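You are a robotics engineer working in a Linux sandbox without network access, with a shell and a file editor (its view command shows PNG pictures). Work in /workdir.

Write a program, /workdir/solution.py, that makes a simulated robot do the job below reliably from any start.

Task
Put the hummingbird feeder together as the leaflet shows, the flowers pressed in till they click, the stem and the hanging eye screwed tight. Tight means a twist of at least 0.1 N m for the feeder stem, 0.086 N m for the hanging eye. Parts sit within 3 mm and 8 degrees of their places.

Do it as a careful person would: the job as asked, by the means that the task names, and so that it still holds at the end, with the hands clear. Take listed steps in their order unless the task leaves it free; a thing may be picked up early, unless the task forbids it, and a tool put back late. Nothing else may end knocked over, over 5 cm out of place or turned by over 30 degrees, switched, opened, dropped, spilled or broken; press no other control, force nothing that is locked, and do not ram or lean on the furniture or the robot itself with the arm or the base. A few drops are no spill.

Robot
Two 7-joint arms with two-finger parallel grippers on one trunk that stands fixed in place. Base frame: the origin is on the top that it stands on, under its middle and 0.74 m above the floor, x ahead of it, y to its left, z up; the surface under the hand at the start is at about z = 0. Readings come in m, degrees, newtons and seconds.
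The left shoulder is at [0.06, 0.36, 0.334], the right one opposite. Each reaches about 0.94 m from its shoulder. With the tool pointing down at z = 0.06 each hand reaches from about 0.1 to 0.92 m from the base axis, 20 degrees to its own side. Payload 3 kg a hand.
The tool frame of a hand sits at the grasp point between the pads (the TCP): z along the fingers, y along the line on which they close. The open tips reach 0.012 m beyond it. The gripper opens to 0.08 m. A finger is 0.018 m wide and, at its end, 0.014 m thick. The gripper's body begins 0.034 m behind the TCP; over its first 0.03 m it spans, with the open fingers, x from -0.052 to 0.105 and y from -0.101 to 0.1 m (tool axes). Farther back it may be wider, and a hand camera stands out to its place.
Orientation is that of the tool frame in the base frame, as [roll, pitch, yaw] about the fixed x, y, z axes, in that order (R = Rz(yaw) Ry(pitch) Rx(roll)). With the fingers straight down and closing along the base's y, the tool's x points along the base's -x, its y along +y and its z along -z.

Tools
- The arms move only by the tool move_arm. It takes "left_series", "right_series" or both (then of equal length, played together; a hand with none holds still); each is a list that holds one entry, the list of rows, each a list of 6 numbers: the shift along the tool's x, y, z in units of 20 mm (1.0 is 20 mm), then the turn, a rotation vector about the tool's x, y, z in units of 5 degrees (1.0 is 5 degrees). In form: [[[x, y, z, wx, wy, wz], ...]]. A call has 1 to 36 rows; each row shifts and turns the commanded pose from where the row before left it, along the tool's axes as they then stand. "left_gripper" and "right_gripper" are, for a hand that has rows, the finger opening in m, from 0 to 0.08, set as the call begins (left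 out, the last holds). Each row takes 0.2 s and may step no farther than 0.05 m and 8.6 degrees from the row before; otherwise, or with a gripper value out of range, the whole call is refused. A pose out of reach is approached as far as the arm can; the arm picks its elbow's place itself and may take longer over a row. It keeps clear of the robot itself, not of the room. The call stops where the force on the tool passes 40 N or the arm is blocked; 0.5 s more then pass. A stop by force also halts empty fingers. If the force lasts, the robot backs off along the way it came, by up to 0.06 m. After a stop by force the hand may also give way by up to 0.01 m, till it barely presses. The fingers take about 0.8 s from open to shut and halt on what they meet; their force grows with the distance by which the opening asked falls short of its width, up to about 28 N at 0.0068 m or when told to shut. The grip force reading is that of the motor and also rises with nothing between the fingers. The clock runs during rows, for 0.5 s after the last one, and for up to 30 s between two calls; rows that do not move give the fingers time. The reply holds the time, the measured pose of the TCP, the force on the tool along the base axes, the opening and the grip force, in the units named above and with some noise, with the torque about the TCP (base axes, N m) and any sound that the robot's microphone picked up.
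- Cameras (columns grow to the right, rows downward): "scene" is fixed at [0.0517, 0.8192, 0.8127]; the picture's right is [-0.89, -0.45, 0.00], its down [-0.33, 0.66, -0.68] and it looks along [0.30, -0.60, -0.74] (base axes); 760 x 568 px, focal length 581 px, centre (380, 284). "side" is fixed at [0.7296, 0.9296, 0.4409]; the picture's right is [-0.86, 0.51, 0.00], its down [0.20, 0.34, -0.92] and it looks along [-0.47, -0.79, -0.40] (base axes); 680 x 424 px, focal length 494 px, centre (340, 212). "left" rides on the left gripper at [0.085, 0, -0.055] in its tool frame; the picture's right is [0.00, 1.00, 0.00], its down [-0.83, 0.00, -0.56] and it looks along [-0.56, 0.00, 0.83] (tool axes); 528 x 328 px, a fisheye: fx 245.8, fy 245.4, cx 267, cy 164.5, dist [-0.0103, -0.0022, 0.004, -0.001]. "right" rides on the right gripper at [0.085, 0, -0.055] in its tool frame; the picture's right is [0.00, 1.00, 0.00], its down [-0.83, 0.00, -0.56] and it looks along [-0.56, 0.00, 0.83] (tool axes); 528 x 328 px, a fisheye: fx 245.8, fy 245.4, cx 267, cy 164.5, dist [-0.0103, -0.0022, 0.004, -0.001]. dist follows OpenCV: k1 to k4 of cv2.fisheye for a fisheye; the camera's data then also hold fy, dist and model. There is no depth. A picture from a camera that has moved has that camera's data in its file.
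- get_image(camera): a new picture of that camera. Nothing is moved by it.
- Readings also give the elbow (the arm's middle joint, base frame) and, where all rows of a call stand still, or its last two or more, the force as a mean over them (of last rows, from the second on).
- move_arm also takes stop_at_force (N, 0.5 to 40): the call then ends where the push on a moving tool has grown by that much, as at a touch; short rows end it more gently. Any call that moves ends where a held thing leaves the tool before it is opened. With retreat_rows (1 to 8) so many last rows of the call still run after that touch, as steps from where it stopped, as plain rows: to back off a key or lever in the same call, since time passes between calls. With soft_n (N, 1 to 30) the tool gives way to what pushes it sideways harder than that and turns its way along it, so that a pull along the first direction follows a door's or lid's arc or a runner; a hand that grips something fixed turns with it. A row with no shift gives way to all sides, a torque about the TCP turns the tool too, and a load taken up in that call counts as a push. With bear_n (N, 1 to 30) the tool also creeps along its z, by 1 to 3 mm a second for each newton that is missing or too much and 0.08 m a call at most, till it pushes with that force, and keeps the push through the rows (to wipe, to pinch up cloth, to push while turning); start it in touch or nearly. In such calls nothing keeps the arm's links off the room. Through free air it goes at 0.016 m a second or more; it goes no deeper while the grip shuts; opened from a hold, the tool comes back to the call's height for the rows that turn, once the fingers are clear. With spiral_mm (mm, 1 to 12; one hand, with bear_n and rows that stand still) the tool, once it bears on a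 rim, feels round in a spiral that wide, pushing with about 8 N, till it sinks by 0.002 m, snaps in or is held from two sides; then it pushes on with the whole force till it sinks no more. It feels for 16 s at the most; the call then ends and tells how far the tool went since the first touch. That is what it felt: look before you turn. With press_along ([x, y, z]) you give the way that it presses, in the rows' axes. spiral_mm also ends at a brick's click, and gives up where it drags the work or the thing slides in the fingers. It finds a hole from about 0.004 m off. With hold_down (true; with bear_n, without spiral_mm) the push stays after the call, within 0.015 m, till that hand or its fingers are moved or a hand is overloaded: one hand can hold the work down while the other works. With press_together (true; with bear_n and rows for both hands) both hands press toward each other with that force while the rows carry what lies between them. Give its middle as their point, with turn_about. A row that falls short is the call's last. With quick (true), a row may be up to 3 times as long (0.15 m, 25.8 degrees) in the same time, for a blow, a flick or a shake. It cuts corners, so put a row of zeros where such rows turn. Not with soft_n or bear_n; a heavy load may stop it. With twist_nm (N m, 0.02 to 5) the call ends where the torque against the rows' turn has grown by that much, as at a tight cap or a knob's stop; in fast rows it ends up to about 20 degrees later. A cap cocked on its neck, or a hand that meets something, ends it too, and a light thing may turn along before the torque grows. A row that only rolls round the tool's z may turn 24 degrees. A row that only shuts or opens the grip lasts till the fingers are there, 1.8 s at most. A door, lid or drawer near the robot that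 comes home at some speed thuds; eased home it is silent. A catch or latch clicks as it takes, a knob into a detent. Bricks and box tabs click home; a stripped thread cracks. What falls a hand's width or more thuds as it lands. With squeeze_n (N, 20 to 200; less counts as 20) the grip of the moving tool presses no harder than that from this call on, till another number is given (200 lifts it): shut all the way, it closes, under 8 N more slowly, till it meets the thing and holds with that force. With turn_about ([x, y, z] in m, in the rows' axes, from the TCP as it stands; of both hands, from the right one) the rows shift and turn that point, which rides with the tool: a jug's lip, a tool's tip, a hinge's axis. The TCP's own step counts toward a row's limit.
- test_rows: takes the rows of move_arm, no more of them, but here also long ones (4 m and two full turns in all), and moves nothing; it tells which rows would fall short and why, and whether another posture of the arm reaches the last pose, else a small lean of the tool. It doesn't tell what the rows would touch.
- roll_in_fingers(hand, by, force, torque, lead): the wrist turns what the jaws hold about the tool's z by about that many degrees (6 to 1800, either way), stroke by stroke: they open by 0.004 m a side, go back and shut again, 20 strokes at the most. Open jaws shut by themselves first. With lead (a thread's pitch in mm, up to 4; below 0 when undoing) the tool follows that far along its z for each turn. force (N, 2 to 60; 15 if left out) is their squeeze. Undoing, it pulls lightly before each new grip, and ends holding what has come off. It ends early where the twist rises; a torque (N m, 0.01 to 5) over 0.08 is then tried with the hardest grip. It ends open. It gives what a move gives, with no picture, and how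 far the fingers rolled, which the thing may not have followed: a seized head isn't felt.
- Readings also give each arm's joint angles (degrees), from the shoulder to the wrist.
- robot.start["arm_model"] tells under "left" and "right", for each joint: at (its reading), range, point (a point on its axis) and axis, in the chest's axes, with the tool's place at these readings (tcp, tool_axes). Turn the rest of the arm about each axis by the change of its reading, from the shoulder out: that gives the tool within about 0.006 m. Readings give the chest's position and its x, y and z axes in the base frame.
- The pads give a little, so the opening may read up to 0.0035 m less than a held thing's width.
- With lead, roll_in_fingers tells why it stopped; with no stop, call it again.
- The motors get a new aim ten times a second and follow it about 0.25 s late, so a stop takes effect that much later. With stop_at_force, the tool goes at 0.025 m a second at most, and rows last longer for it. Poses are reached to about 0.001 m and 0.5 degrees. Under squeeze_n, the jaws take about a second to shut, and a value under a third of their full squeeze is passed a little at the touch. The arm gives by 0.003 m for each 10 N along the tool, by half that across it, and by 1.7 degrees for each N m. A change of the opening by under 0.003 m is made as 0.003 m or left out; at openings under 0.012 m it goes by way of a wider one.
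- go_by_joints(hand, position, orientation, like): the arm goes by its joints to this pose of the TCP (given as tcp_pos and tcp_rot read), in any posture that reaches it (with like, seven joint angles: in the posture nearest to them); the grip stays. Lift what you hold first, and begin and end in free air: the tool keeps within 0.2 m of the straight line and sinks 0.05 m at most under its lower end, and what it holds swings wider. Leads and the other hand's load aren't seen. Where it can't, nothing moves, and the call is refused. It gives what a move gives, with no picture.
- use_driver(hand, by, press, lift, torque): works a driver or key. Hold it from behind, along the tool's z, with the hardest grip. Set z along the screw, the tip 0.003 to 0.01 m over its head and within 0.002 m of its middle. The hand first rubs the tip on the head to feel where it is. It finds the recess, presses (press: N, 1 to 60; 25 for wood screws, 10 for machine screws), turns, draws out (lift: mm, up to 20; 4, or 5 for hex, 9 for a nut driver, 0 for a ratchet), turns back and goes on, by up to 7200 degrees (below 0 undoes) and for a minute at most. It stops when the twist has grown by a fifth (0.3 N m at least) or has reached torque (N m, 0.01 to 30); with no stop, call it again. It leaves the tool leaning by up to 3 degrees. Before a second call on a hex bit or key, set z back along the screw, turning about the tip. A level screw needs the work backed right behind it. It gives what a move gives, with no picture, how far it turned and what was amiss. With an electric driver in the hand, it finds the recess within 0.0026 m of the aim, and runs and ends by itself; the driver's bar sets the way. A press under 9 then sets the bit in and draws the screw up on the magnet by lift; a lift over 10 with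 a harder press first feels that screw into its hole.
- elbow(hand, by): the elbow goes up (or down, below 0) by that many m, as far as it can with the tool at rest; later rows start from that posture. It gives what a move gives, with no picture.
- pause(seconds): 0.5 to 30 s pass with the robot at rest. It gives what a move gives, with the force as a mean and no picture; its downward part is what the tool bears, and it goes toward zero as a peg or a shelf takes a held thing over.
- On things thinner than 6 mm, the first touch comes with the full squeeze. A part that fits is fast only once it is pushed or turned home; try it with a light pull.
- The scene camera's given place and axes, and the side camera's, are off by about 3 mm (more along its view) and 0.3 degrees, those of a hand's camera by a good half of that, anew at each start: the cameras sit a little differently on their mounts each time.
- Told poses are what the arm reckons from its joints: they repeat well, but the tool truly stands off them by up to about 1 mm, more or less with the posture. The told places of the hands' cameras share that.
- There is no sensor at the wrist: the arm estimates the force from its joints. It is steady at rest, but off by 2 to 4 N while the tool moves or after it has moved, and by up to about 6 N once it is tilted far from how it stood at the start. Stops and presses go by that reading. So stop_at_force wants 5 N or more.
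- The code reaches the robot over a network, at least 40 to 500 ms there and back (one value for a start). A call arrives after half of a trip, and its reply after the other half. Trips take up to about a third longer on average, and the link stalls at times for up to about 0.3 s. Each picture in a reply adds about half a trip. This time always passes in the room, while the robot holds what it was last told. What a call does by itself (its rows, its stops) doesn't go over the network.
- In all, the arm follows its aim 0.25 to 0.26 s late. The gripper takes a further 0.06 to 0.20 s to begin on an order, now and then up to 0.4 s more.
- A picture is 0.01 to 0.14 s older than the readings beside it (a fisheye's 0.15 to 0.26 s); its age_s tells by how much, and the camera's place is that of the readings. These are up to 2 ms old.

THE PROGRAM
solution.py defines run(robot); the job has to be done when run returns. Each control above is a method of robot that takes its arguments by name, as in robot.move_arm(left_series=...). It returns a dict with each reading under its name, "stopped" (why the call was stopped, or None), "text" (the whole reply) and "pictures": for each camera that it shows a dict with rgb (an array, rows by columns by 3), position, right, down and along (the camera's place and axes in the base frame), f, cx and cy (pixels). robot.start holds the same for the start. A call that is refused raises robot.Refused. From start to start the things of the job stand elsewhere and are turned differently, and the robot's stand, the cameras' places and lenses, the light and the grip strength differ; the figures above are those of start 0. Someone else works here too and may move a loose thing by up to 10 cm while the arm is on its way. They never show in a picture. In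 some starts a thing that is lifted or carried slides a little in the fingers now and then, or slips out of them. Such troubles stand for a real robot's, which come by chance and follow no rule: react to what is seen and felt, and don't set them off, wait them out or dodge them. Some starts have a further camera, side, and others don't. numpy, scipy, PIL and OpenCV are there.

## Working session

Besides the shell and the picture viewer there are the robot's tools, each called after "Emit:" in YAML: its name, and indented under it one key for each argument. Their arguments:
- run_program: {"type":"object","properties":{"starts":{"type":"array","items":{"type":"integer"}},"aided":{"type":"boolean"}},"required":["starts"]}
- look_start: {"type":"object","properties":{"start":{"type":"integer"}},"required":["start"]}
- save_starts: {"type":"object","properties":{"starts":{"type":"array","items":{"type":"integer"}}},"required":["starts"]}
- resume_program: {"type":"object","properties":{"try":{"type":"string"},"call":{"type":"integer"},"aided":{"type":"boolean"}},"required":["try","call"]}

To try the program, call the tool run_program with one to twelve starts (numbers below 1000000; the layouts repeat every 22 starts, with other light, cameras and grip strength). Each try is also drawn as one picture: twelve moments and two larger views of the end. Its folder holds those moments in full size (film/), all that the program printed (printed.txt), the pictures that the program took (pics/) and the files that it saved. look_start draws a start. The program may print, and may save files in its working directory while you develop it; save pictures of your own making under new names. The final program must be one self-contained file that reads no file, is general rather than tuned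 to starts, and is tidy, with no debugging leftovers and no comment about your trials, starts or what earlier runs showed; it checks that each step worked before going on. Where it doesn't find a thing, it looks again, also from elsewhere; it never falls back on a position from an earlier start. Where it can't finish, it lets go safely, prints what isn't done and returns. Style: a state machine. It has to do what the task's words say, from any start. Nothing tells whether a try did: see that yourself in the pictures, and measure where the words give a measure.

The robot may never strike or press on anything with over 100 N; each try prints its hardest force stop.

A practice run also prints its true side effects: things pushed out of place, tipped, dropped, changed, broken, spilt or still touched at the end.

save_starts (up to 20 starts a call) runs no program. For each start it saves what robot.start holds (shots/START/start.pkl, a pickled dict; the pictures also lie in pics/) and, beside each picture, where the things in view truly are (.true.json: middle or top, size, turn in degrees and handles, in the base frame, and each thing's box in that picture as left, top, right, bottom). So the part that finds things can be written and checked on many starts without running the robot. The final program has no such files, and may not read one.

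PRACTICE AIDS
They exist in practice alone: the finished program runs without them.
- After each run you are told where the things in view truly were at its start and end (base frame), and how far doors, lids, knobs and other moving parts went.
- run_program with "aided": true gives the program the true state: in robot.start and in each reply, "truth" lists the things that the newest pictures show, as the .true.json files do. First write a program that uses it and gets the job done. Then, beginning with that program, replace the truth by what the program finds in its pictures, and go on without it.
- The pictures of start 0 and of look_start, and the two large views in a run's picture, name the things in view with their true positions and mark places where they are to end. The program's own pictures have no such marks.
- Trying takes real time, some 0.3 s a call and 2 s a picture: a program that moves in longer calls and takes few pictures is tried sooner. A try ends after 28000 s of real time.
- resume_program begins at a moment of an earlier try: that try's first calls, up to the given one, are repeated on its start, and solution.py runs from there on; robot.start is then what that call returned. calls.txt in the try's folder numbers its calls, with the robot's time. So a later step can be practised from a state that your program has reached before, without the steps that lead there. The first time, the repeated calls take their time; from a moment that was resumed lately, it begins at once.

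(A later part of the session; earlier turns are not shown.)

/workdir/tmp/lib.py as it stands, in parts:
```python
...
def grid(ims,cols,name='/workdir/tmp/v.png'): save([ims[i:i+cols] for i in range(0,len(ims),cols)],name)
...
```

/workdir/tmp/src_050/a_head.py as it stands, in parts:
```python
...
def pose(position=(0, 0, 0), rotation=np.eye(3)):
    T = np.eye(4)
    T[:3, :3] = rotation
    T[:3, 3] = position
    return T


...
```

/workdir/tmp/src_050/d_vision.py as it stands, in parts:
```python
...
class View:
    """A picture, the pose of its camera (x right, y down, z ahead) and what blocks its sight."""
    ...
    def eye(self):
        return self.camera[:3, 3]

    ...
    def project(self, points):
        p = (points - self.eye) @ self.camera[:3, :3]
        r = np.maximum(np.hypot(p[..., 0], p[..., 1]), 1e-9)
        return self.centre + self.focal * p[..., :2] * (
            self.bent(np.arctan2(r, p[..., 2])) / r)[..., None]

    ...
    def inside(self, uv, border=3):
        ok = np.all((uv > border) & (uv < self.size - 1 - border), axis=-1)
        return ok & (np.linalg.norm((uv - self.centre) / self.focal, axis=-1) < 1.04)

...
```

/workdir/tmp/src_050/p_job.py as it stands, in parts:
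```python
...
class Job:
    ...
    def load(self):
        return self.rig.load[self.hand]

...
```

```bash
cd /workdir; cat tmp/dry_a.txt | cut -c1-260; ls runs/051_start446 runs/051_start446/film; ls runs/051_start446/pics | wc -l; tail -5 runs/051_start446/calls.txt
```

```text
5 L14 dy+0.01 OK cpu 60 {'put_down': 1} {}
6 L9 dy-0.05 OK cpu 70 {'put_down': 2} {}
7 L10 dy-0.01 OK cpu 52 {'put_down': 1} {}
8 L15 dy-0.07 OK cpu 41 {'put_down': 1} {}
9 L15 dy-0.03 OK cpu 95 {'put_down': 3, 'make_room': 2, 'rake': 1} {}
10 L1 dy-0.02 OK cpu 61 {'slide_feeder': 1, 'put_down': 2} {'short@START_THREAD': 1}
11 L2 dy+0.04 OK cpu 46 {} {}
12 L13 dy-0.12 OK cpu 63 {} {}
13 L19 dy+0.12 OK cpu 60 {'put_down': 1} {}
14 L18 dy+0.02 OK cpu 52 {'put_down': 2} {}
15 L20 dy-0.06 OK cpu 64 {'put_down': 2} {}
16 L5 dy+0.07 OK cpu 54 {'put_down': 3} {}
17 L13 dy-0.17 OK cpu 70 {} {'short@ALIGN': 1, 'short@INSERT': 10, 'short@START_THREAD': 1}
18 L11 dy+0.09 OK cpu 53 {'put_down': 1} {}
19 L20 dy-0.03 OK cpu 69 {'slide_feeder': 1, 'make_room': 4, 'put_down': 4, 'rake': 1} {}
20 L6 dy-0.03 FAIL bead [[710, 373]] cpu 80 {'put_down': 2, 'make_room': 9, 'recover': 9} {'make_room:there is no room to take the bead': 9}
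21 L5 dy-0.16 OK cpu 103 {'make_room': 2, 'rake': 1, 'put_down': 1} {}
22 L2 dy+0.07 OK cpu 45 {} {}
23 L0 dy-0.15 OK cpu 58 {'put_down': 2} {}
24 L7 dy+0.03 OK cpu 50 {'put_down': 1} {}
25 L15 dy-0.10 OK cpu 100 {'put_down': 5, 'make_room': 2, 'rake': 1} {}
26 L10 dy+0.02 OK cpu 66 {'put_down': 2, 'make_room': 2, 'rake': 1} {}
27 L9 dy-0.08 OK cpu 59 {'put_down': 2} {}
28 L14 dy+0.11 FAIL hanging eye [[185, 403]] cpu 88 {'make_room': 13, 'recover': 13} {'make_room:there is no room to take the hanging eye': 13}
29 L12 dy+0.02 OK cpu 97 {'make_room': 4, 'rake': 2, 'put_down': 5} {}
30 L9 dy-0.07 OK cpu 57 {'put_down': 2} {}
31 L19 dy+0.07 OK cpu 64 {'put_down': 1} {}
32 L19 dy-0.05 OK cpu 118 {'put_down': 2, 'make_room': 2, 'rake': 1} {}
33 L9 dy-0.06 OK cpu 45 {'put_down': 2} {}
34 L1 dy-0.10 OK cpu 50 {'put_down': 3} {}
35 L7 dy-0.14 OK cpu 99 {'put_down': 3, 'make_room': 2, 'rake': 1} {}
36 L3 dy+0.00 OK cpu 57 {'put_down': 2} {}
37 L15 dy-0.11 OK cpu 56 {'put_down': 4} {}
38 L5 dy+0.09 OK cpu 48 {'put_down': 3} {}
39 L11 dy+0.09 OK cpu 131 {'put_down': 3, 'make_room': 2, 'rake': 1} {'short@ALIGN': 2, 'short@INSERT': 32, 'short@START_THREAD': 1}
40 L12 dy+0.18 FAIL perch [[60, -225]] cpu 233 {'make_room': 11, 'rake': 1, 'put_down': 9} {'inspect:the left arm has no way for its next move': 1}
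41 L20 dy-0.06 OK cpu 98 {'put_down': 4} {}
42 L15 dy-0.02 OK cpu 51 {'put_down': 2} {}
43 L5 dy-0.09 OK cpu 50 {'make_room': 2, 'slide_feeder': 1, 'put_down': 1} {}
44 L7 dy-0.13 OK cpu 113 {'put_down': 3, 'make_room': 2, 'rake': 1} {}
45 L5 dy+0.04 OK cpu 53 {'put_down': 3} {}
46 L13 dy+0.07 OK cpu 163 {'put_down': 4} {}
47 L2 dy-0.01 OK cpu 57 {'put_down': 2} {}
runs/051_start446:
calls.txt
film
film.png
pics
printed.txt
solution.py

runs/051_start446/film:
00_0s.png
01_56s.png
02_103s.png
03_172s.png
04_270s.png
05_425s.png
06_587s.png
07_767s.png
08_943s.png
09_1162s.png
10_1432s.png
11_1719s.png
552
1140 1706.9 s get_image
1141 1709.7 s go_by_joints
1142 1710.8 s pause
1143 1711.0 s get_image
1144 1718.7 s go_by_joints
```

View /workdir/runs/051_start446/film.png

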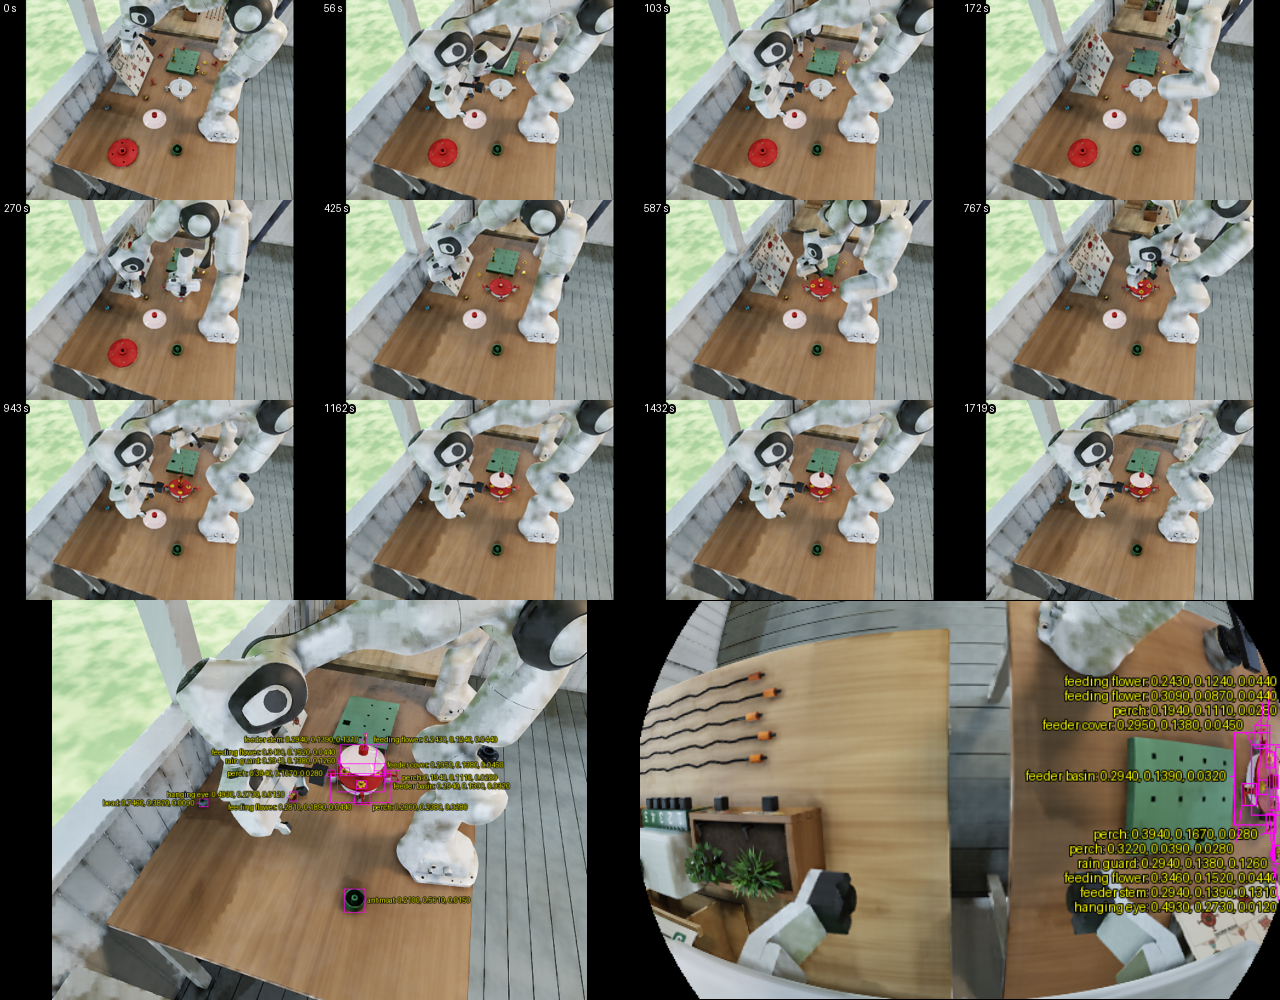

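```bash
cd /workdir; cat src/h_find.py | sed -n 1,130p; cat src/e_room.py
```

```text
# --------------------------------------------------------------------------------------------
# Finding things in the pictures
# --------------------------------------------------------------------------------------------

CELL = 0.004
TABLE_HALF = 0.65
FLAT, RAISED = (20, 20, 0.3, 0.1, 0.1, 15), (20, 20, 10, 15, 15, 15)


class Chart:
    """What several views show on a level over the table, as a map with x down and y across."""

    def __init__(self, views, blockers=(), low=(-0.08, -1.0), high=(0.84, 1.0)):
        self.views = views
        self.xy = np.stack(np.meshgrid(*(np.arange(a, b, CELL) for a, b in zip(low, high)),
                                       indexing="ij"), axis=-1)
        self.open = [view.open_to_table(blockers) for view in views]
        self.valid = np.ones(self.xy.shape[:2], bool)

    def points(self, z):
        return np.dstack([self.xy, np.broadcast_to(z, self.valid.shape)])

    def map(self, cue, z, thinnest=1):
        """The cue on that level; lines thinner than so many pixels are left out."""
        points, total, weights = self.points(z), 0.0, 0.03
        for view, open_sight in zip(self.views, self.open):
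            image = cv2.morphologyEx(view.cue(cue), cv2.MORPH_OPEN, np.ones((thinnest, thinnest)))
            uv, rays = view.project(points), unit(points - view.eye)
            weight = sample(open_sight, uv) * view.inside(uv) * rays[..., 2] ** 6
            total, weights = total + weight * sample(image, uv), weights + weight
        return (total / weights * self.valid).astype(np.float32)

    def covered(self, shape, T, z, margin):
        return shape.distance(apply(inv(T), self.points(z))) < margin

    def area(self, image, middle, radius):
        """How many mm² of the map are filled within the radius."""
        return image[np.linalg.norm(self.xy - middle[:2], axis=2) < radius].sum() * (CELL / MM) ** 2

    def spots(self, image, z, radius, least=110):
        """The middles of the patches in the map that have at least so many mm²."""
        image, points = ramp(image, 0.4, 0.8), self.points(z)
        found = []
        while True:
            smooth = cv2.GaussianBlur(image, (0, 0), 0.4 * radius / CELL)
            middle = points[np.unravel_index(np.argmax(smooth), smooth.shape)]
            for _ in range(3):
                if self.area(image, middle, radius) < least:
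                    return found
                near = np.linalg.norm(self.xy - middle[:2], axis=2) < radius
                middle = np.average(points[near], axis=0, weights=image[near])
            image[np.linalg.norm(self.xy - middle[:2], axis=2) < radius + CELL] = 0
            found.append(middle)

    def best_match(self, image, *zones):
        """Where the map agrees best with zones of (weight, test of the offsets x and y in mm)."""
        x, y = np.mgrid[-70:71, -70:71] * CELL / MM
        kernel = sum(weight * test(x, y) / test(x, y).sum() for weight, test in zones)
        score = cv2.filter2D(image, -1, kernel, borderType=cv2.BORDER_CONSTANT)
        best = np.unravel_index(np.argmax(score), score.shape)
        return self.xy[best], score[best]


def ring(inner, outer):
    return lambda x, y: (np.hypot(x, y) >= inner) & (np.hypot(x, y) < outer)


def strip(near, far, inner, outer):
    return lambda x, y: (x >= near) & (x < far) & (np.abs(y) >= inner) & (np.abs(y) < outer)


def nearest_views(views, point, count=3):
    seeing = [view for view in views if view.seen(point[None])[0]]
    return sorted(seeing, key=lambda view: np.linalg.norm(view.eye - point))[:count]


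def best_fit(shape, guesses, views, blockers=(), sigma=FLAT):
    views = nearest_views(views, apply(guesses[0], shape.middle)) or views
    fits = [refine([Fit(shape, T, sigma)], views, blockers, slack=1) for T in guesses]
    return max(fits, key=lambda fit: fit.support)


def table_ends(chart):
    """The y at which the robot's own table ends on either side."""
    rows = (chart.xy[:, 0, 0] > 0.1) & (chart.xy[:, 0, 0] < 0.68)
    ys, wood = chart.xy[0, :, 1], chart.map("wood", 0)[rows].mean(axis=0)
    middles, band = np.arange(-0.3, 0.3, CELL)[:, None], np.arange(CELL, 0.05, CELL)
    drops = sum(side * np.interp(middles + way * (TABLE_HALF - side * band), ys, wood)
                for way, side in product((-1, 1), repeat=2))
    middle = middles[np.argmax(drops.sum(axis=1)), 0]
    return middle - TABLE_HALF, middle + TABLE_HALF


def find_leaflet(chart):
    far = chart.xy[..., 0] > 0.4
    xy, score = chart.best_match(
        chart.map("pale", 0.005) * far, (1, strip(5, 60, 0, 210)), (-0.7, strip(-35, -5, 0, 210)),
        (-0.3, strip(0, 40, 225, 275)))
    if score > 0.4:
        return best_fit(LEAFLET, [pose((*xy, 0)) @ turn(2, a) for a in (-4, 0, 4)], chart.views)
    return None


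def find_block(chart):
    green = chart.map("green", BLOCK_TOP * MM) > 0.5
    labels, _ = ndimage.label(ndimage.binary_opening(green, iterations=2))
    sizes = np.bincount(labels.ravel())[1:]
    if sizes.max(initial=0) * CELL ** 2 < 0.02:
        return None
    xy, (a, b), yaw = cv2.minAreaRect(chart.xy[labels == np.argmax(sizes) + 1].astype(np.float32))
    return best_fit(BLOCK, [pose((*xy, 0)) @ turn(2, yaw + 90 * (a > b))], chart.views)


def find_basin(chart):
    """The open basin; the four sockets tell how it is turned."""
    pale = chart.map("pale", SOCKET_TOP * MM)
    red = cv2.dilate(chart.map("red", GUARD_TOP * MM), np.ones((7, 7)))
    xy, score = chart.best_match(pale - 2 * red, (0.3, ring(0, 25)), (0.7, ring(25, 70)),
                                 (-1, ring(80, 105)))
    if score < 0.3:
        return None
    image = pale + chart.map("red", SOCKET_TOP * MM)
    x, y = np.moveaxis((chart.xy - xy) / MM, 2, 0)
    sockets = np.sum((image * np.exp(4j * np.arctan2(y, x)))[ring(83, 99)(x, y)])
    yaw = np.degrees(np.angle(sockets)) / 4
    fit = best_fit(BASIN, [pose((*xy, 0)) @ turn(2, yaw + a) for a in (-4, 4)], chart.views)
    return fit.T if fit.support > 0.25 else None



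# --------------------------------------------------------------------------------------------
# The room: what stands where, and how much space the robot has
# --------------------------------------------------------------------------------------------

WIDE_OPEN = 0.08
HORIZON = 0.05

FOOT = Shape("pale", [Solid([(x, s * y, z) for s in (-1, 1) for x, y, z in (
    (72, 30, 0), (50, 62, 0), (0, 85, 0), (-110, 97, 0), (-155, 70, 0), (-155, 70, 15),
    (-110, 97, 15), (-110, 60, 85), (72, 25, 60), (40, 60, 60), (0, 75, 60), (55, 22, 142),
    (22, 55, 142), (-22, 55, 142), (-55, 22, 142))])], spacing=50)
MAST = Shape("dark", [lathe([(52, 0), (52, 48)], 12), box((-90, 55), (-35, 35), (48, 105)),
                      Solid(np.concatenate([circle(20, 100, 8), circle(20, 900, 8, (-148, 0))]))],
             spacing=50)
FIXTURES = [(MAST, np.eye(4)), *((FOOT, shift(SHOULDER[0], y)) for y in (-0.36, 0.36))]

# Balls (x, y, z, radius in mm) that cover each link of the right arm, in the link's frame.
LINK_BALLS = [
    [(0, 0, -170, 60), (0, 0, -120, 62), (0, -30, -55, 62), (0, -70, 0, 62), (0, -20, 0, 62)],
    [(0, 0, 30, 62), (0, 0, 70, 62), (0, -60, 30, 60), (0, -120, 0, 62), (0, -170, 0, 62)],
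    [(0, 0, -100, 62), (20, 10, -50, 58), (82, 60, 0, 56), (82, 20, 0, 56)],
    [(0, 0, 20, 56), (0, 0, 60, 56), (-45, 30, 30, 56), (-82, 60, 0, 58), (-82, 100, 0, 60)],
    [(0, 0, -220, 60), (0, 50, -180, 50), (0, 80, -140, 36), (0, 85, -105, 36), (0, 88, -65, 38),
     (0, 72, 0, 58), (0, 45, 0, 58)],
    [(0, 0, 0, 52), (45, 0, 0, 50), (88, 30, 0, 52), (88, -10, 0, 50)],
    [(0, 0, 70, 50), (0, 58, 82, 32), (0, -58, 82, 32)]]
BALL_LINK = np.repeat(np.arange(7), [len(balls) for balls in LINK_BALLS])
ARM_BALLS = {"right": np.concatenate(LINK_BALLS) * MM}
ARM_BALLS["left"] = ARM_BALLS["right"] @ MIRROR

PALM_BODY = Shape("pale", [Solid([(s * x, t * y, z) for s in (-1, 1) for t in (-1, 1) for x, y, z in
                                  ((20, 98, -34), (23, 102, -40), (31, 102, -100))])], spacing=50)
PALM = Shape("pale", [
    *PALM_BODY.solids, box((-54, -25), (-17, 17), (-82, -44)), box((75, 112), (-17, 17), (-85, -47)),
    Solid([(x, y, z) for y in (-8, 8) for x, z in ((28, -98), (28, -80), (80, -78), (80, -60))]),
    lathe([(45, -150), (45, -100)], 12)], spacing=9)
PALM_BALLS = np.array([*((0, y, -54, 28) for y in range(-80, 81, 20)),
                       *((0, y, -78, 36) for y in range(-72, 73, 24)),
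                       (-38, 0, -63, 28), (93, 0, -66, 30), (52, 0, -80, 17)]) * MM
FINGER = Shape("dark", [
    box((-9, 9), (0, 14), (-7, 12)),
    Solid([(x, y, z) for x in (-10, 10) for y, z in ((3, -7), (16, -7), (3, -34), (27, -34))])],
    spacing=3.5)
FINGER_SHADOW = Shape("dark", [Solid([(x, y, z) for x in (-11, 12) for y, z in (
    (-0.3, -36), (-0.3, 12.5), (15, 12.5), (29, -36))])], spacing=50)
FINGER_BALLS = np.array([(0, 7, 2, 14), (0, 13, -20, 18)]) * MM

# The robot itself keeps these balls of a hand this far from the axes of its shoulders.
GUARDED_BALLS = np.array([(0, -74, -52, 34), (0, 74, -52, 34), (86, 0, -71, 29), (0, 0, -64, 58),
                          (0, -24, -2, 22), (0, 24, -2, 22)]) * MM
SHOULDER_BERTH = 0.102
# What a hand holds meets the arm this far from those axes, although there is nothing to be seen.
SLEEVE = 0.1


def finger_poses(opening):
    return [turn(2, a) @ shift(y=opening / 2) for a in (0, 180)]


def hand_shapes(T, opening):
    return [(PALM, T), *((FINGER, T @ F) for F in finger_poses(opening))]


def as_balls(points, radius):
    return np.column_stack([points, np.full(len(points), radius)])


def carried(T, balls):
    """The balls where this pose, or each of a stack of poses, puts them."""
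    centres = apply(T, balls[:, :3])
    return np.concatenate([centres, np.broadcast_to(balls[:, 3:], centres.shape[:-1] + (1,))], -1)


@lru_cache
def hand_skin(opening):
    """Points all over the hand; those of the palm carry a margin."""
    return np.concatenate([as_balls(PALM.cloud, 3 * MM),
                           *(as_balls(apply(F, FINGER.cloud), 0) for F in finger_poses(opening))])


def robot_balls(hand, joints, opening, load=None):
    """The balls of the arm, and those of the hand with its load (shape, pose in the tool)."""
    frames = link_frames(hand, joints)
    arm = [carried(frames[..., link, :, :], ARM_BALLS[hand][BALL_LINK == link])
           for link in range(7)]
    balls = [PALM_BALLS, *(carried(F, FINGER_BALLS) for F in finger_poses(opening))]
    if load:
        balls.append(as_balls(apply(load[1], thinned(load[0].cloud, 0.02)), 8 * MM))
    return np.concatenate(arm, axis=-2), carried(frames[..., 7, :, :], np.concatenate(balls))


def ball_gap(a, b):
    """The least gap between two sets of balls."""
    square_sum = (np.sum(a[..., :3] ** 2, axis=-1)[..., :, None]
                  + np.sum(b[..., :3] ** 2, axis=-1)[..., None, :])
    apart = np.sqrt(np.maximum(square_sum - 2 * a[..., :3] @ np.swapaxes(b[..., :3], -1, -2), 0))
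    return (apart - a[..., :, None, 3] - b[..., None, :, 3]).min(axis=(-1, -2))


def shape_gap(balls, obstacles):
    """The least gap between the balls and any of the (shape, pose) pairs, up to the horizon."""
    centres, radii = balls[..., :3].reshape(-1, 3), balls[..., 3].reshape(-1)
    gap = np.full(len(radii), HORIZON)
    low, high = centres.min(axis=0), centres.max(axis=0)
    reach = HORIZON + radii.max()
    for shape, T in obstacles:
        corners = apply(T, shape.corners)
        start, end = corners.min(axis=0) - reach, corners.max(axis=0) + reach
        if (start < high).all() and (end > low).all():
            near = np.flatnonzero(((centres > start) & (centres < end)).all(axis=1))
            if len(near):
                gap[near] = np.minimum(
                    gap[near], shape.distance(apply(inv(T), centres[near])) - radii[near])
    return gap.reshape(balls.shape[:-1]).min(axis=-1)


def shoulder_gap(T):
    """How much nearer to a shoulder's axis the robot would let the tool come."""
    x, y, z, radius = np.moveaxis(carried(T, GUARDED_BALLS), -1, 0)
    offsets = [x - SHOULDER[0], np.abs(y) + SHOULDER[1], np.maximum(z - 0.25, 0)]
    return (np.linalg.norm(offsets, axis=0) - radius).min(axis=-1) - SHOULDER_BERTH


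def sleeve_gap(balls):
    """How much nearer to a shoulder's axis the middles of these balls can come."""
    return np.hypot(balls[..., 0] - SHOULDER[0],
                    np.abs(balls[..., 1]) + SHOULDER[1]).min(axis=-1) - SLEEVE


class Space:
    """The obstacles that one arm has to keep clear of."""

    def __init__(self, hand, obstacles, wall, other_arm, other_hand):
        self.hand, self.obstacles, self.wall = hand, list(obstacles), wall
        self.other_arm, self.other_hand = other_arm, list(other_hand)

    def room_gap(self, balls, more=()):
        level = np.minimum(balls[..., 2], self.wall - balls[..., 0]) - balls[..., 3]
        return np.minimum(level.min(axis=-1),
                          shape_gap(balls, FIXTURES + self.obstacles + self.other_hand + list(more)))

    def hand_gap(self, poses, opening, more=()):
        """The space round the hand itself, to about a millimetre."""
        return self.room_gap(carried(np.asarray(poses), hand_skin(opening)), more)

    def arm_gap(self, joints, opening, load=None, whole=True):
        """The space round the arm, roughly; unless whole, the hand may come close to things."""
        arm, hand = robot_balls(self.hand, joints, opening, load)
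        moving, forearm = arm[..., BALL_LINK >= 2, :], arm[..., BALL_LINK >= 4, :]
        both = np.concatenate([moving, hand], axis=-2)
        gaps = [self.room_gap(both) if whole else self.room_gap(moving) - 0.01,
                ball_gap(both, self.other_arm) - 0.01,
                ball_gap(hand, arm[..., BALL_LINK <= 4, :]),
                ball_gap(forearm, arm[..., BALL_LINK <= 1, :]) + 0.008,
                shoulder_gap(tool_pose(self.hand, joints)) + 0.004]
        if load:
            gaps.append(sleeve_gap(hand[..., len(PALM_BALLS) + 2 * len(FINGER_BALLS):, :]) + 0.004)
        return np.min(gaps, axis=0)

    def crowding(self, joints):
        """A cost for postures that bring the arm near the other one."""
        arm, hand = robot_balls(self.hand, joints, WIDE_OPEN)
        return 12 * np.maximum(0.12 - ball_gap(np.concatenate([arm, hand], axis=-2),
                                               self.other_arm), 0)
```

```bash
cd /workdir; cat src/f_plan.py; grep -n "LEAFLET" src/c_shapes.py src/g_parts.py src/a_head.py; grep -n "BEAD" src/g_parts.py src/c_shapes.py
```

```text
# --------------------------------------------------------------------------------------------
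# Postures and ways
# --------------------------------------------------------------------------------------------

TRAVEL_GAP = 0.02


def between(A, B, step=0.02, turn_step=8.0):
    """The poses along the straight way from A to B, without A."""
    distance, degrees = gap_between(A, B)
    count = int(max(distance / step, degrees / turn_step)) + 1
    return [blend(A, B, k / count) for k in range(1, count + 1)]


def posture_cost(joints):
    """Low for postures that are far from the joints' limits and from a flip of the wrist."""
    return (0.002 * np.maximum(25 - joint_margin(joints), 0) ** 2
            + 0.003 * np.maximum(20 - joints[..., 5], 0) ** 2
            + 0.006 * np.abs(joints[..., 2]) + 0.003 * np.abs(joints[..., 4])
            + 0.02 * np.maximum(np.abs(joints[..., 4]) - 100, 0)
            + 0.01 * np.maximum(np.abs(joints[..., 0]) - 90, 0))


class Reach:
    """The posture in which the arm starts on a straight way, and what it costs."""

    def __init__(self, joints, cost):
        self.joints, self.cost = joints, cost


def find_reach(space, now, start, ends, opening, load=None, extra_cost=None, least=0.004):
    """A posture at the start pose, in free air, from which the tool can go straight through the
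    end poses. None if there is none."""
    options = postures(space.hand, start)
    if not len(options):
        return None
    cost = posture_cost(options) + 0.003 * np.abs(options - now).max(axis=1)
    if extra_cost:
        cost += extra_cost(options)
    order = np.argsort(cost)[:60]
    options, cost = options[order], cost[order]
    gap = space.arm_gap(options, opening, load)
    crowding = space.crowding(np.linspace(options, (options + now) / 2, 3)).max(axis=0)
    cost += np.where(gap > least, 20 * np.maximum(0.03 - gap, 0) + crowding, np.inf)
    poses = [T for A, B in zip([start] + ends, ends) for T in between(A, B, 0.03, 15)]
    for _ in range(4):
        best = np.argmin(cost)
        if np.isinf(cost[best]):
            break
        if not poses:
            return Reach(options[best], cost[best])
        track = follow(space.hand, options[best], poses)
        if track is not None and space.arm_gap(track, opening, whole=False).min() > 0.004:
            return Reach(options[best], cost[best] + posture_cost(track).max())
        cost[np.abs(options - options[best]).max(axis=1) < 15] = np.inf
    return None


def find_route(space, start, goal, opening, load=None, refused=()):
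    """Postures that lead from start to goal in free air, the goal last, without the legs that
    the robot has refused. None if there are none."""
    hand, random = space.hand, np.random.default_rng(0)
    ends = np.array([start, goal])
    end_gaps = space.arm_gap(ends, opening, load)

    def free(a, b):
        count = int(np.abs(b - a).max() / 2.5) + 2
        steps = np.linspace(a, b, count)
        near = np.abs(steps[:, None] - ends).max(axis=2)
        needed = np.minimum(TRAVEL_GAP, (end_gaps - 0.003 + 0.001 * near).min(axis=1))
        return not is_refused(a, b) and all(
            (space.arm_gap(steps[k::4], opening, load) > needed[k::4]).all()
            for k in (2, 0, 1, 3) if k < count)

    def is_refused(a, b):
        return any(np.abs(leg - pair).max() < 15 for leg in refused for pair in ([a, b], [b, a]))

    def raised(joints):
        T = tool_pose(hand, joints)
        track = follow(hand, joints, [moved(T, UP * z) for z in np.arange(0.03, 0.31, 0.03)])
        return [] if track is None else [q for q in track[2::3] if elbow_is_up(q)]

    if free(start, goal):
        return [goal]
    trees = [[[end]] + [[end, q] for q in raised(end) if free(end, q)] for end in ends]
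    pairs = sorted(((a, b) for a in trees[0] for b in trees[1]), key=lambda p: len(p[0] + p[1]))
    way = next((a + b[::-1] for a, b in pairs if free(a[-1], b[-1])), None)
    for attempt in range(300):
        if way:
            break
        side = attempt % 2
        aim = np.clip((start + goal) / 2 + random.normal(0, 25 + attempt / 6, 7),
                      JOINT_RANGE[:, 0] + 10, JOINT_RANGE[:, 1] - 10)
        branch = min(trees[side], key=lambda path: np.linalg.norm(path[-1] - aim))
        aim = branch[-1] + (aim - branch[-1]) * min(1, 40 / np.abs(aim - branch[-1]).max())
        if elbow_is_up(aim) and aim[5] > 0 and free(branch[-1], aim):
            trees[side].append(branch + [aim])
            other = min(trees[1 - side], key=lambda path: np.linalg.norm(path[-1] - aim))
            if free(aim, other[-1]):
                way = (branch + [aim] + other[::-1])[::1 - 2 * side]
    if not way:
        return None
    route, at = [], 0
    while at < len(way) - 1:
        at = next((k for k in range(len(way) - 1, at + 1, -1) if free(way[at], way[k])), at + 1)
        route.append(way[at])
    return route


def short_legs(hand, start, goal):
    """Cuts a move of the joints into legs on which the tool strays little from a straight line."""
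    points = tool_pose(hand, np.linspace(start, goal, 11))[:, :3, 3]
    stray = np.linalg.norm(points - np.linspace(points[0], points[-1], 11), axis=1).max()
    if stray < 0.12 and min(points[0, 2], points[-1, 2]) - points[:, 2].min() < 0.03:
        return [goal]
    middle = (start + goal) / 2
    return short_legs(hand, start, middle) + short_legs(hand, middle, goal)


def viewing_pose(point, distance, yaw, slant):
    """The tool pose whose camera sees the point from that far, on a line that leans from the
    vertical by slant and runs along yaw. The tool stays nearer to upright than that line."""
    off_centre = np.clip(0.5 * (slant - CAMERA_SLANT), -14, 14)
    R = turn(2, yaw) @ turn(1, CAMERA_SLANT + off_centre - slant) @ DOWN
    line = (turn(2, yaw) @ turn(1, -slant))[:3, 2]
    return moved(R, point + distance * line - apply(R, CAMERA_MOUNT[:3, 3]))


def likeness(eye, point, views):
    """A cost for looking at the point from nearly the same side as one of these views does."""
    return sum(0.05 * max(35 - angle(eye - point, view.eye - point), 0) for view in views)


def find_view(space, now, point, choices, screens, penalty=None, extra_cost=None):
    """A posture from which the camera sees the point past the screens (shape, pose). The choices
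    are (distance, slant, cost); penalty rates the camera's place."""
    options = []
    for distance, slant, cost in choices:
        for yaw in range(0, 360, 20):
            T = viewing_pose(point, distance, yaw, slant)
            eye = apply(T, CAMERA_MOUNT[:3, 3])
            options.append((cost + (penalty(eye) if penalty else 0), T, eye))
    best = None
    for cost, T, eye in sorted(options, key=lambda option: option[0]):
        if np.isinf(cost) or (best and cost + 0.3 > best.cost):
            break
        sight = as_balls(np.linspace(eye, point + 0.012 * unit(eye - point), 50), 0.0)
        clear = min(shape_gap(sight, FIXTURES + screens), ball_gap(sight, space.other_arm))
        if clear < 0 or space.room_gap(carried(T, PALM_BALLS)) < TRAVEL_GAP:
            continue
        cost += 60 * max(0.012 - clear, 0)
        reach = find_reach(space, now, T, [], WIDE_OPEN, None, extra_cost, least=0.015)
        if reach and (best is None or reach.cost + cost < best.cost):
            best = Reach(reach.joints, reach.cost + cost)
    return best
src/c_shapes.py:219:LEAFLET_DEPTH = 193.0
src/c_shapes.py:220:LEAFLET = Shape("pale", [Solid([(x, y, z) for y in (-210, 210) for x, z in (
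src/c_shapes.py:221:    (0, 0), (0, 4), (150, 265), (155, 265), (LEAFLET_DEPTH, 0))])], spacing=30)
src/g_parts.py:91:BEADS = Part("bead", BEAD, 0, [
src/g_parts.py:92:    *(grip for at in (np.eye(4), shift(z=BEAD_TOP) @ FLIP) for grip in grips(
src/g_parts.py:94:    *grips(shift(z=BEAD_TOP / 2), 24.8, COARSE_ROUND, (-90, -60, 60, 90), 0.3),
src/g_parts.py:95:    *grips(shift(z=BEAD_TOP / 2) @ turn(0, 90), 18, (0,), COARSE_ROUND, 0.3)],
src/g_parts.py:140:BEAD_SEAT = GUARD_SEAT + GUARD_TOP
src/g_parts.py:141:MOAT_SEAT = BEAD_SEAT + BEAD_TOP
src/g_parts.py:152:    Step(BEADS, STEM, [shift(z=BEAD_SEAT)], ANY_SPIN, STEM_TOP - BEAD_SEAT, 48),
src/c_shapes.py:169:BEAD_TOP = 18.0
src/c_shapes.py:170:BEAD = Shape("green", [lathe([(8.4, 0), (11.3, 3.5), (12.4, 7), (12.4, 11), (11.3, 14.5),
src/c_shapes.py:171:                              (8.4, BEAD_TOP)])],
src/c_shapes.py:172:             [loop_edges(circle(4.6, BEAD_TOP, 20)), loop_edges(circle(4.6, 0, 20)[::-1], -UP)])
```

```bash
cd /workdir; export OMP_NUM_THREADS=1 OPENBLAS_NUM_THREADS=1; ls runs/051_start446/pics | tail -12; cat runs/051_start446/pics/$(ls runs/051_start446/pics | grep json | tail -1); cat > tmp/t100.py <<'E'
exec(open('/workdir/tmp/lib.py').read())
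d='/workdir/runs/051_start446/pics/'
ims=[]
for f in sorted(glob.glob(d+'*.json')):
    j=json.load(open(f))
    if 'position' not in j: continue
    rgb=np.array(Image.open(f[:-5]+'.png').convert('RGB'))
    p=dict(j,rgb=rgb)
    if 'left' not in f and 'right' not in f: continue
    T=pose(j['position'],np.array([j['right'],j['down'],j['along']]).T)
    v=View(p,T)
    for b in ([0.689,0.419,0.009],[0.746,0.382,0.009]):
        uv=v.project(np.array(b))
        if v.inside(uv[None])[0] and np.linalg.norm(v.eye-b)<0.7: print(f.split('/')[-1],v.eye.round(2),uv.round(),b[0],end=' | ')
E
python tmp/t100.py | tr '|' '\n' | awk '{print}' | tail -120 | cut -c1-70 | paste - - | tail -60
```

```text
981_right.json
981_right.png
985_right.json
985_right.png
988_right.json
988_right.png
992_left.json
992_left.png
995_left.json
995_left.png
998_left.json
998_left.png
{"position": [0.5845, 0.4395, 0.1539], "right": [0.3448, 0.9387, -0.0002], "down": [0.6982, -0.2563, 0.6685], "along": [0.6274, -0.2307, -0.7437], "f": 245.8, "cx": 267.0, "cy": 164.5, "fy": 245.4, "dist": [-0.0103, -0.0022, 0.004, -0.001], "model": "fisheye", "age_s": 0.206} 1193_left.json [0.54 0.33 0.46] [313. 221.] 0.689 	 1193_left.json [0.54 0.33 0.46] [293. 248.] 0.746 
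 1197_left.json [ 0.54 -0.03  0.46] [454. 209.] 0.689 	 1197_left.json [ 0.54 -0.03  0.46] [440. 233.] 0.746 
 1200_left.json [0.4  0.09 0.46] [407. 270.] 0.689 	 1200_left.json [0.4  0.09 0.46] [390. 292.] 0.746 
 228_left.json [0.39 0.04 0.46] [424. 269.] 0.689 	 228_left.json [0.39 0.04 0.46] [407. 291.] 0.746 
 231_left.json [0.39 0.23 0.46] [351. 281.] 0.689 	 231_left.json [0.39 0.23 0.46] [332. 302.] 0.746 
 234_left.json [0.29 0.14 0.46] [382. 309.] 0.689 	 237_left.json [0.45 0.65 0.26] [120. 255.] 0.689 
 237_left.json [0.45 0.65 0.26] [114. 277.] 0.746 	 244_left.json [0.42 0.62 0.16] [ 25. 213.] 0.689 
 252_left.json [0.41 0.61 0.16] [ 29. 220.] 0.689 	 261_right.json [ 0.55 -0.08  0.18] [ 13. 152.] 0.689 
 265_right.json [ 0.55 -0.08  0.18] [ 13. 153.] 0.689 	 274_right.json [ 0.55 -0.09  0.18] [ 13. 153.] 0.689 
 279_left.json [0.39 0.04 0.46] [424. 269.] 0.689 	 279_left.json [0.39 0.04 0.46] [407. 291.] 0.746 
 282_left.json [0.39 0.24 0.46] [350. 281.] 0.689 	 282_left.json [0.39 0.24 0.46] [331. 303.] 0.746 
 286_left.json [0.29 0.14 0.46] [381. 309.] 0.689 	 315_left.json [0.45 0.04 0.21] [490. 256.] 0.689 
 315_left.json [0.45 0.04 0.21] [464. 285.] 0.746 	 339_right.json [ 0.44 -0.13  0.28] [168.  64.] 0.689 
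 339_right.json [ 0.44 -0.13  0.28] [142.  61.] 0.746 	 343_right.json [ 0.44 -0.13  0.28] [168.  64.] 0.689 
 343_right.json [ 0.44 -0.13  0.28] [142.  61.] 0.746 	 387_right.json [0.53 0.2  0.13] [ 27. 181.] 0.689 
 550_left.json [0.21 0.21 0.18] [456. 309.] 0.689 	 554_left.json [0.21 0.21 0.15] [462. 321.] 0.689 
 563_left.json [0.22 0.21 0.2 ] [455. 306.] 0.689 	 573_left.json [0.39 0.04 0.46] [424. 270.] 0.689 
 573_left.json [0.39 0.04 0.46] [407. 291.] 0.746 	 576_left.json [0.39 0.24 0.46] [351. 282.] 0.689 
 576_left.json [0.39 0.24 0.46] [332. 303.] 0.746 	 579_left.json [0.29 0.14 0.46] [382. 309.] 0.689 
 582_left.json [ 0.39 -0.12  0.31] [492. 244.] 0.689 	 582_left.json [ 0.39 -0.12  0.31] [475. 266.] 0.746 
 622_right.json [0.23 0.19 0.25] [505. 184.] 0.689 	 622_right.json [0.23 0.19 0.25] [492. 209.] 0.746 
 634_right.json [0.26 0.06 0.31] [169. 266.] 0.689 	 634_right.json [0.26 0.06 0.31] [144. 261.] 0.746 
 637_right.json [0.26 0.06 0.27] [165. 279.] 0.689 	 637_right.json [0.26 0.06 0.27] [139. 274.] 0.746 
 687_right.json [0.21 0.17 0.24] [445. 248.] 0.689 	 687_right.json [0.21 0.17 0.24] [426. 267.] 0.746 
 731_right.json [ 0.33 -0.03  0.17] [ 68. 206.] 0.689 	 731_right.json [ 0.33 -0.03  0.17] [ 43. 194.] 0.746 
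 736_left.json [0.39 0.04 0.46] [423. 268.] 0.689 	 736_left.json [0.39 0.04 0.46] [406. 290.] 0.746 
 739_left.json [0.39 0.24 0.46] [349. 280.] 0.689 	 739_left.json [0.39 0.24 0.46] [330. 302.] 0.746 
 743_left.json [0.29 0.14 0.46] [381. 308.] 0.689 	 746_left.json [0.36 0.4  0.3 ] [277. 291.] 0.689 
 746_left.json [0.36 0.4  0.3 ] [256. 310.] 0.746 	 767_left.json [0.28 0.15 0.39] [483. 277.] 0.689 
 771_left.json [0.28 0.15 0.36] [495. 278.] 0.689 	 786_left.json [0.39 0.04 0.46] [423. 268.] 0.689 
 786_left.json [0.39 0.04 0.46] [406. 290.] 0.746 	 789_left.json [0.39 0.24 0.46] [350. 280.] 0.689 
 789_left.json [0.39 0.24 0.46] [331. 301.] 0.746 	 792_left.json [0.29 0.14 0.46] [381. 308.] 0.689 
 802_left.json [0.7  0.42 0.21] [266. 102.] 0.689 	 802_left.json [0.7  0.42 0.21] [312.  36.] 0.746 
 806_left.json [0.59 0.5  0.12] [266. 195.] 0.689 	 806_left.json [0.59 0.5  0.12] [276. 243.] 0.746 
 813_left.json [0.36 0.63 0.46] [174. 290.] 0.689 	 813_left.json [0.36 0.63 0.46] [163. 307.] 0.746 
 816_left.json [0.48 0.41 0.46] [271. 249.] 0.689 	 816_left.json [0.48 0.41 0.46] [253. 273.] 0.746 
 820_left.json [0.48 0.05 0.46] [426. 237.] 0.689 	 820_left.json [0.48 0.05 0.46] [409. 261.] 0.746 
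 823_left.json [0.34 0.17 0.46] [374. 296.] 0.689 	 823_left.json [0.34 0.17 0.46] [356. 316.] 0.746 
 837_left.json [0.58 0.44 0.15] [292. 138.] 0.689 	 837_left.json [0.58 0.44 0.15] [270. 197.] 0.746 
 841_left.json [0.52 0.3  0.28] [305. 159.] 0.689 	 841_left.json [0.52 0.3  0.28] [266. 182.] 0.746 
 848_left.json [0.28 0.53 0.46] [220. 321.] 0.689 	 851_left.json [0.4  0.31 0.46] [317. 281.] 0.689 
 851_left.json [0.4  0.31 0.46] [299. 302.] 0.746 	 878_left.json [0.58 0.44 0.15] [289. 139.] 0.689 
 878_left.json [0.58 0.44 0.15] [268. 198.] 0.746 	 881_left.json [0.59 0.51 0.21] [260. 139.] 0.689 
 881_left.json [0.59 0.51 0.21] [268. 187.] 0.746 	 888_left.json [0.42 0.55 0.46] [205. 272.] 0.689 
 888_left.json [0.42 0.55 0.46] [192. 292.] 0.746 	 891_left.json [0.54 0.33 0.46] [313. 220.] 0.689 
 891_left.json [0.54 0.33 0.46] [294. 247.] 0.746 	 896_left.json [ 0.54 -0.03  0.46] [454. 210.] 0.689 
 896_left.json [ 0.54 -0.03  0.46] [440. 234.] 0.746 	 899_left.json [0.4  0.09 0.46] [407. 269.] 0.689 
 899_left.json [0.4  0.09 0.46] [390. 292.] 0.746 	 919_left.json [0.59 0.44 0.15] [290. 138.] 0.689 
 919_left.json [0.59 0.44 0.15] [268. 197.] 0.746 	 922_left.json [0.59 0.51 0.21] [260. 140.] 0.689 
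 922_left.json [0.59 0.51 0.21] [268. 188.] 0.746 	 929_left.json [0.3  0.58 0.46] [198. 314.] 0.689 
 932_left.json [0.42 0.36 0.46] [295. 275.] 0.689 	 932_left.json [0.42 0.36 0.46] [277. 296.] 0.746 
 935_left.json [0.42 0.   0.46] [437. 256.] 0.689 	 935_left.json [0.42 0.   0.46] [421. 279.] 0.746 
 939_left.json [0.28 0.12 0.46] [386. 311.] 0.689 	 958_left.json [0.59 0.44 0.15] [291. 135.] 0.689 
 958_left.json [0.59 0.44 0.15] [269. 195.] 0.746 	 961_left.json [0.59 0.51 0.21] [260. 138.] 0.689 
 961_left.json [0.59 0.51 0.21] [268. 187.] 0.746 	 968_left.json [0.36 0.63 0.46] [174. 291.] 0.689 
 968_left.json [0.36 0.63 0.46] [164. 308.] 0.746 	 971_left.json [0.48 0.41 0.46] [271. 250.] 0.689 
 971_left.json [0.48 0.41 0.46] [253. 274.] 0.746 	 974_left.json [0.48 0.05 0.46] [426. 238.] 0.689 
 974_left.json [0.48 0.05 0.46] [409. 262.] 0.746 	 977_left.json [0.34 0.17 0.46] [373. 296.] 0.689 
 977_left.json [0.34 0.17 0.46] [355. 316.] 0.746 	 998_left.json [0.58 0.44 0.15] [290. 139.] 0.689 
 998_left.json [0.58 0.44 0.15] [269. 198.] 0.746 	 
```

```bash
cd /workdir; export OMP_NUM_THREADS=1 OPENBLAS_NUM_THREADS=1; python - <<'E'
exec(open('/workdir/tmp/lib.py').read())
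d='/workdir/runs/051_start446/pics/'
grid([np.array(Image.open(d+f'{n}_left.png').convert('RGB')) for n in (802,806,837,841,881,891)],2)
E
sed -n 795,850p runs/051_start446/calls.txt | awk '{printf "%s:%s:%s  ",$1,$2,$4}'; cat tmp/dry_a.txt | tail -n +44 | cut -c1-220
```

```text
795:1154.5:get_image  796:1157.4:go_by_joints  797:1158.5:pause  798:1158.7:get_image  799:1161.6:go_by_joints  800:1162.7:go_by_joints  801:1163.8:pause  802:1164.0:get_image  803:1166.6:go_by_joints  804:1167.7:pause  805:1167.8:get_image  806:1170.4:go_by_joints  807:1171.6:pause  808:1171.7:get_image  809:1179.5:go_by_joints  810:1181.5:go_by_joints  811:1182.7:pause  812:1182.8:get_image  813:1189.0:go_by_joints  814:1190.1:pause  815:1190.2:get_image  816:1196.0:go_by_joints  817:1197.1:pause  818:1197.3:get_image  819:1199.2:go_by_joints  820:1200.3:pause  821:1200.5:get_image  822:1202.7:move_arm  823:1203.6:move_arm  824:1206.0:move_arm  825:1206.9:move_arm  826:1209.9:go_by_joints  827:1211.1:pause  828:1211.2:get_image  829:1214.8:go_by_joints  830:1215.9:pause  831:1216.0:get_image  832:1219.0:go_by_joints  833:1221.8:go_by_joints  834:1222.9:pause  835:1223.1:get_image  836:1225.7:go_by_joints  837:1226.8:pause  838:1227.0:get_image  839:1230.3:go_by_joints  840:1231.9:go_by_joints  841:1233.0:pause  842:1233.1:get_image  843:1234.6:go_by_joints  844:1235.8:pause  845:1235.9:get_image  846:1238.7:go_by_joints  847:1239.8:pause  848:1240.0:get_image  849:1248.4:go_by_joints  850:1250.4:go_by_joints  
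```

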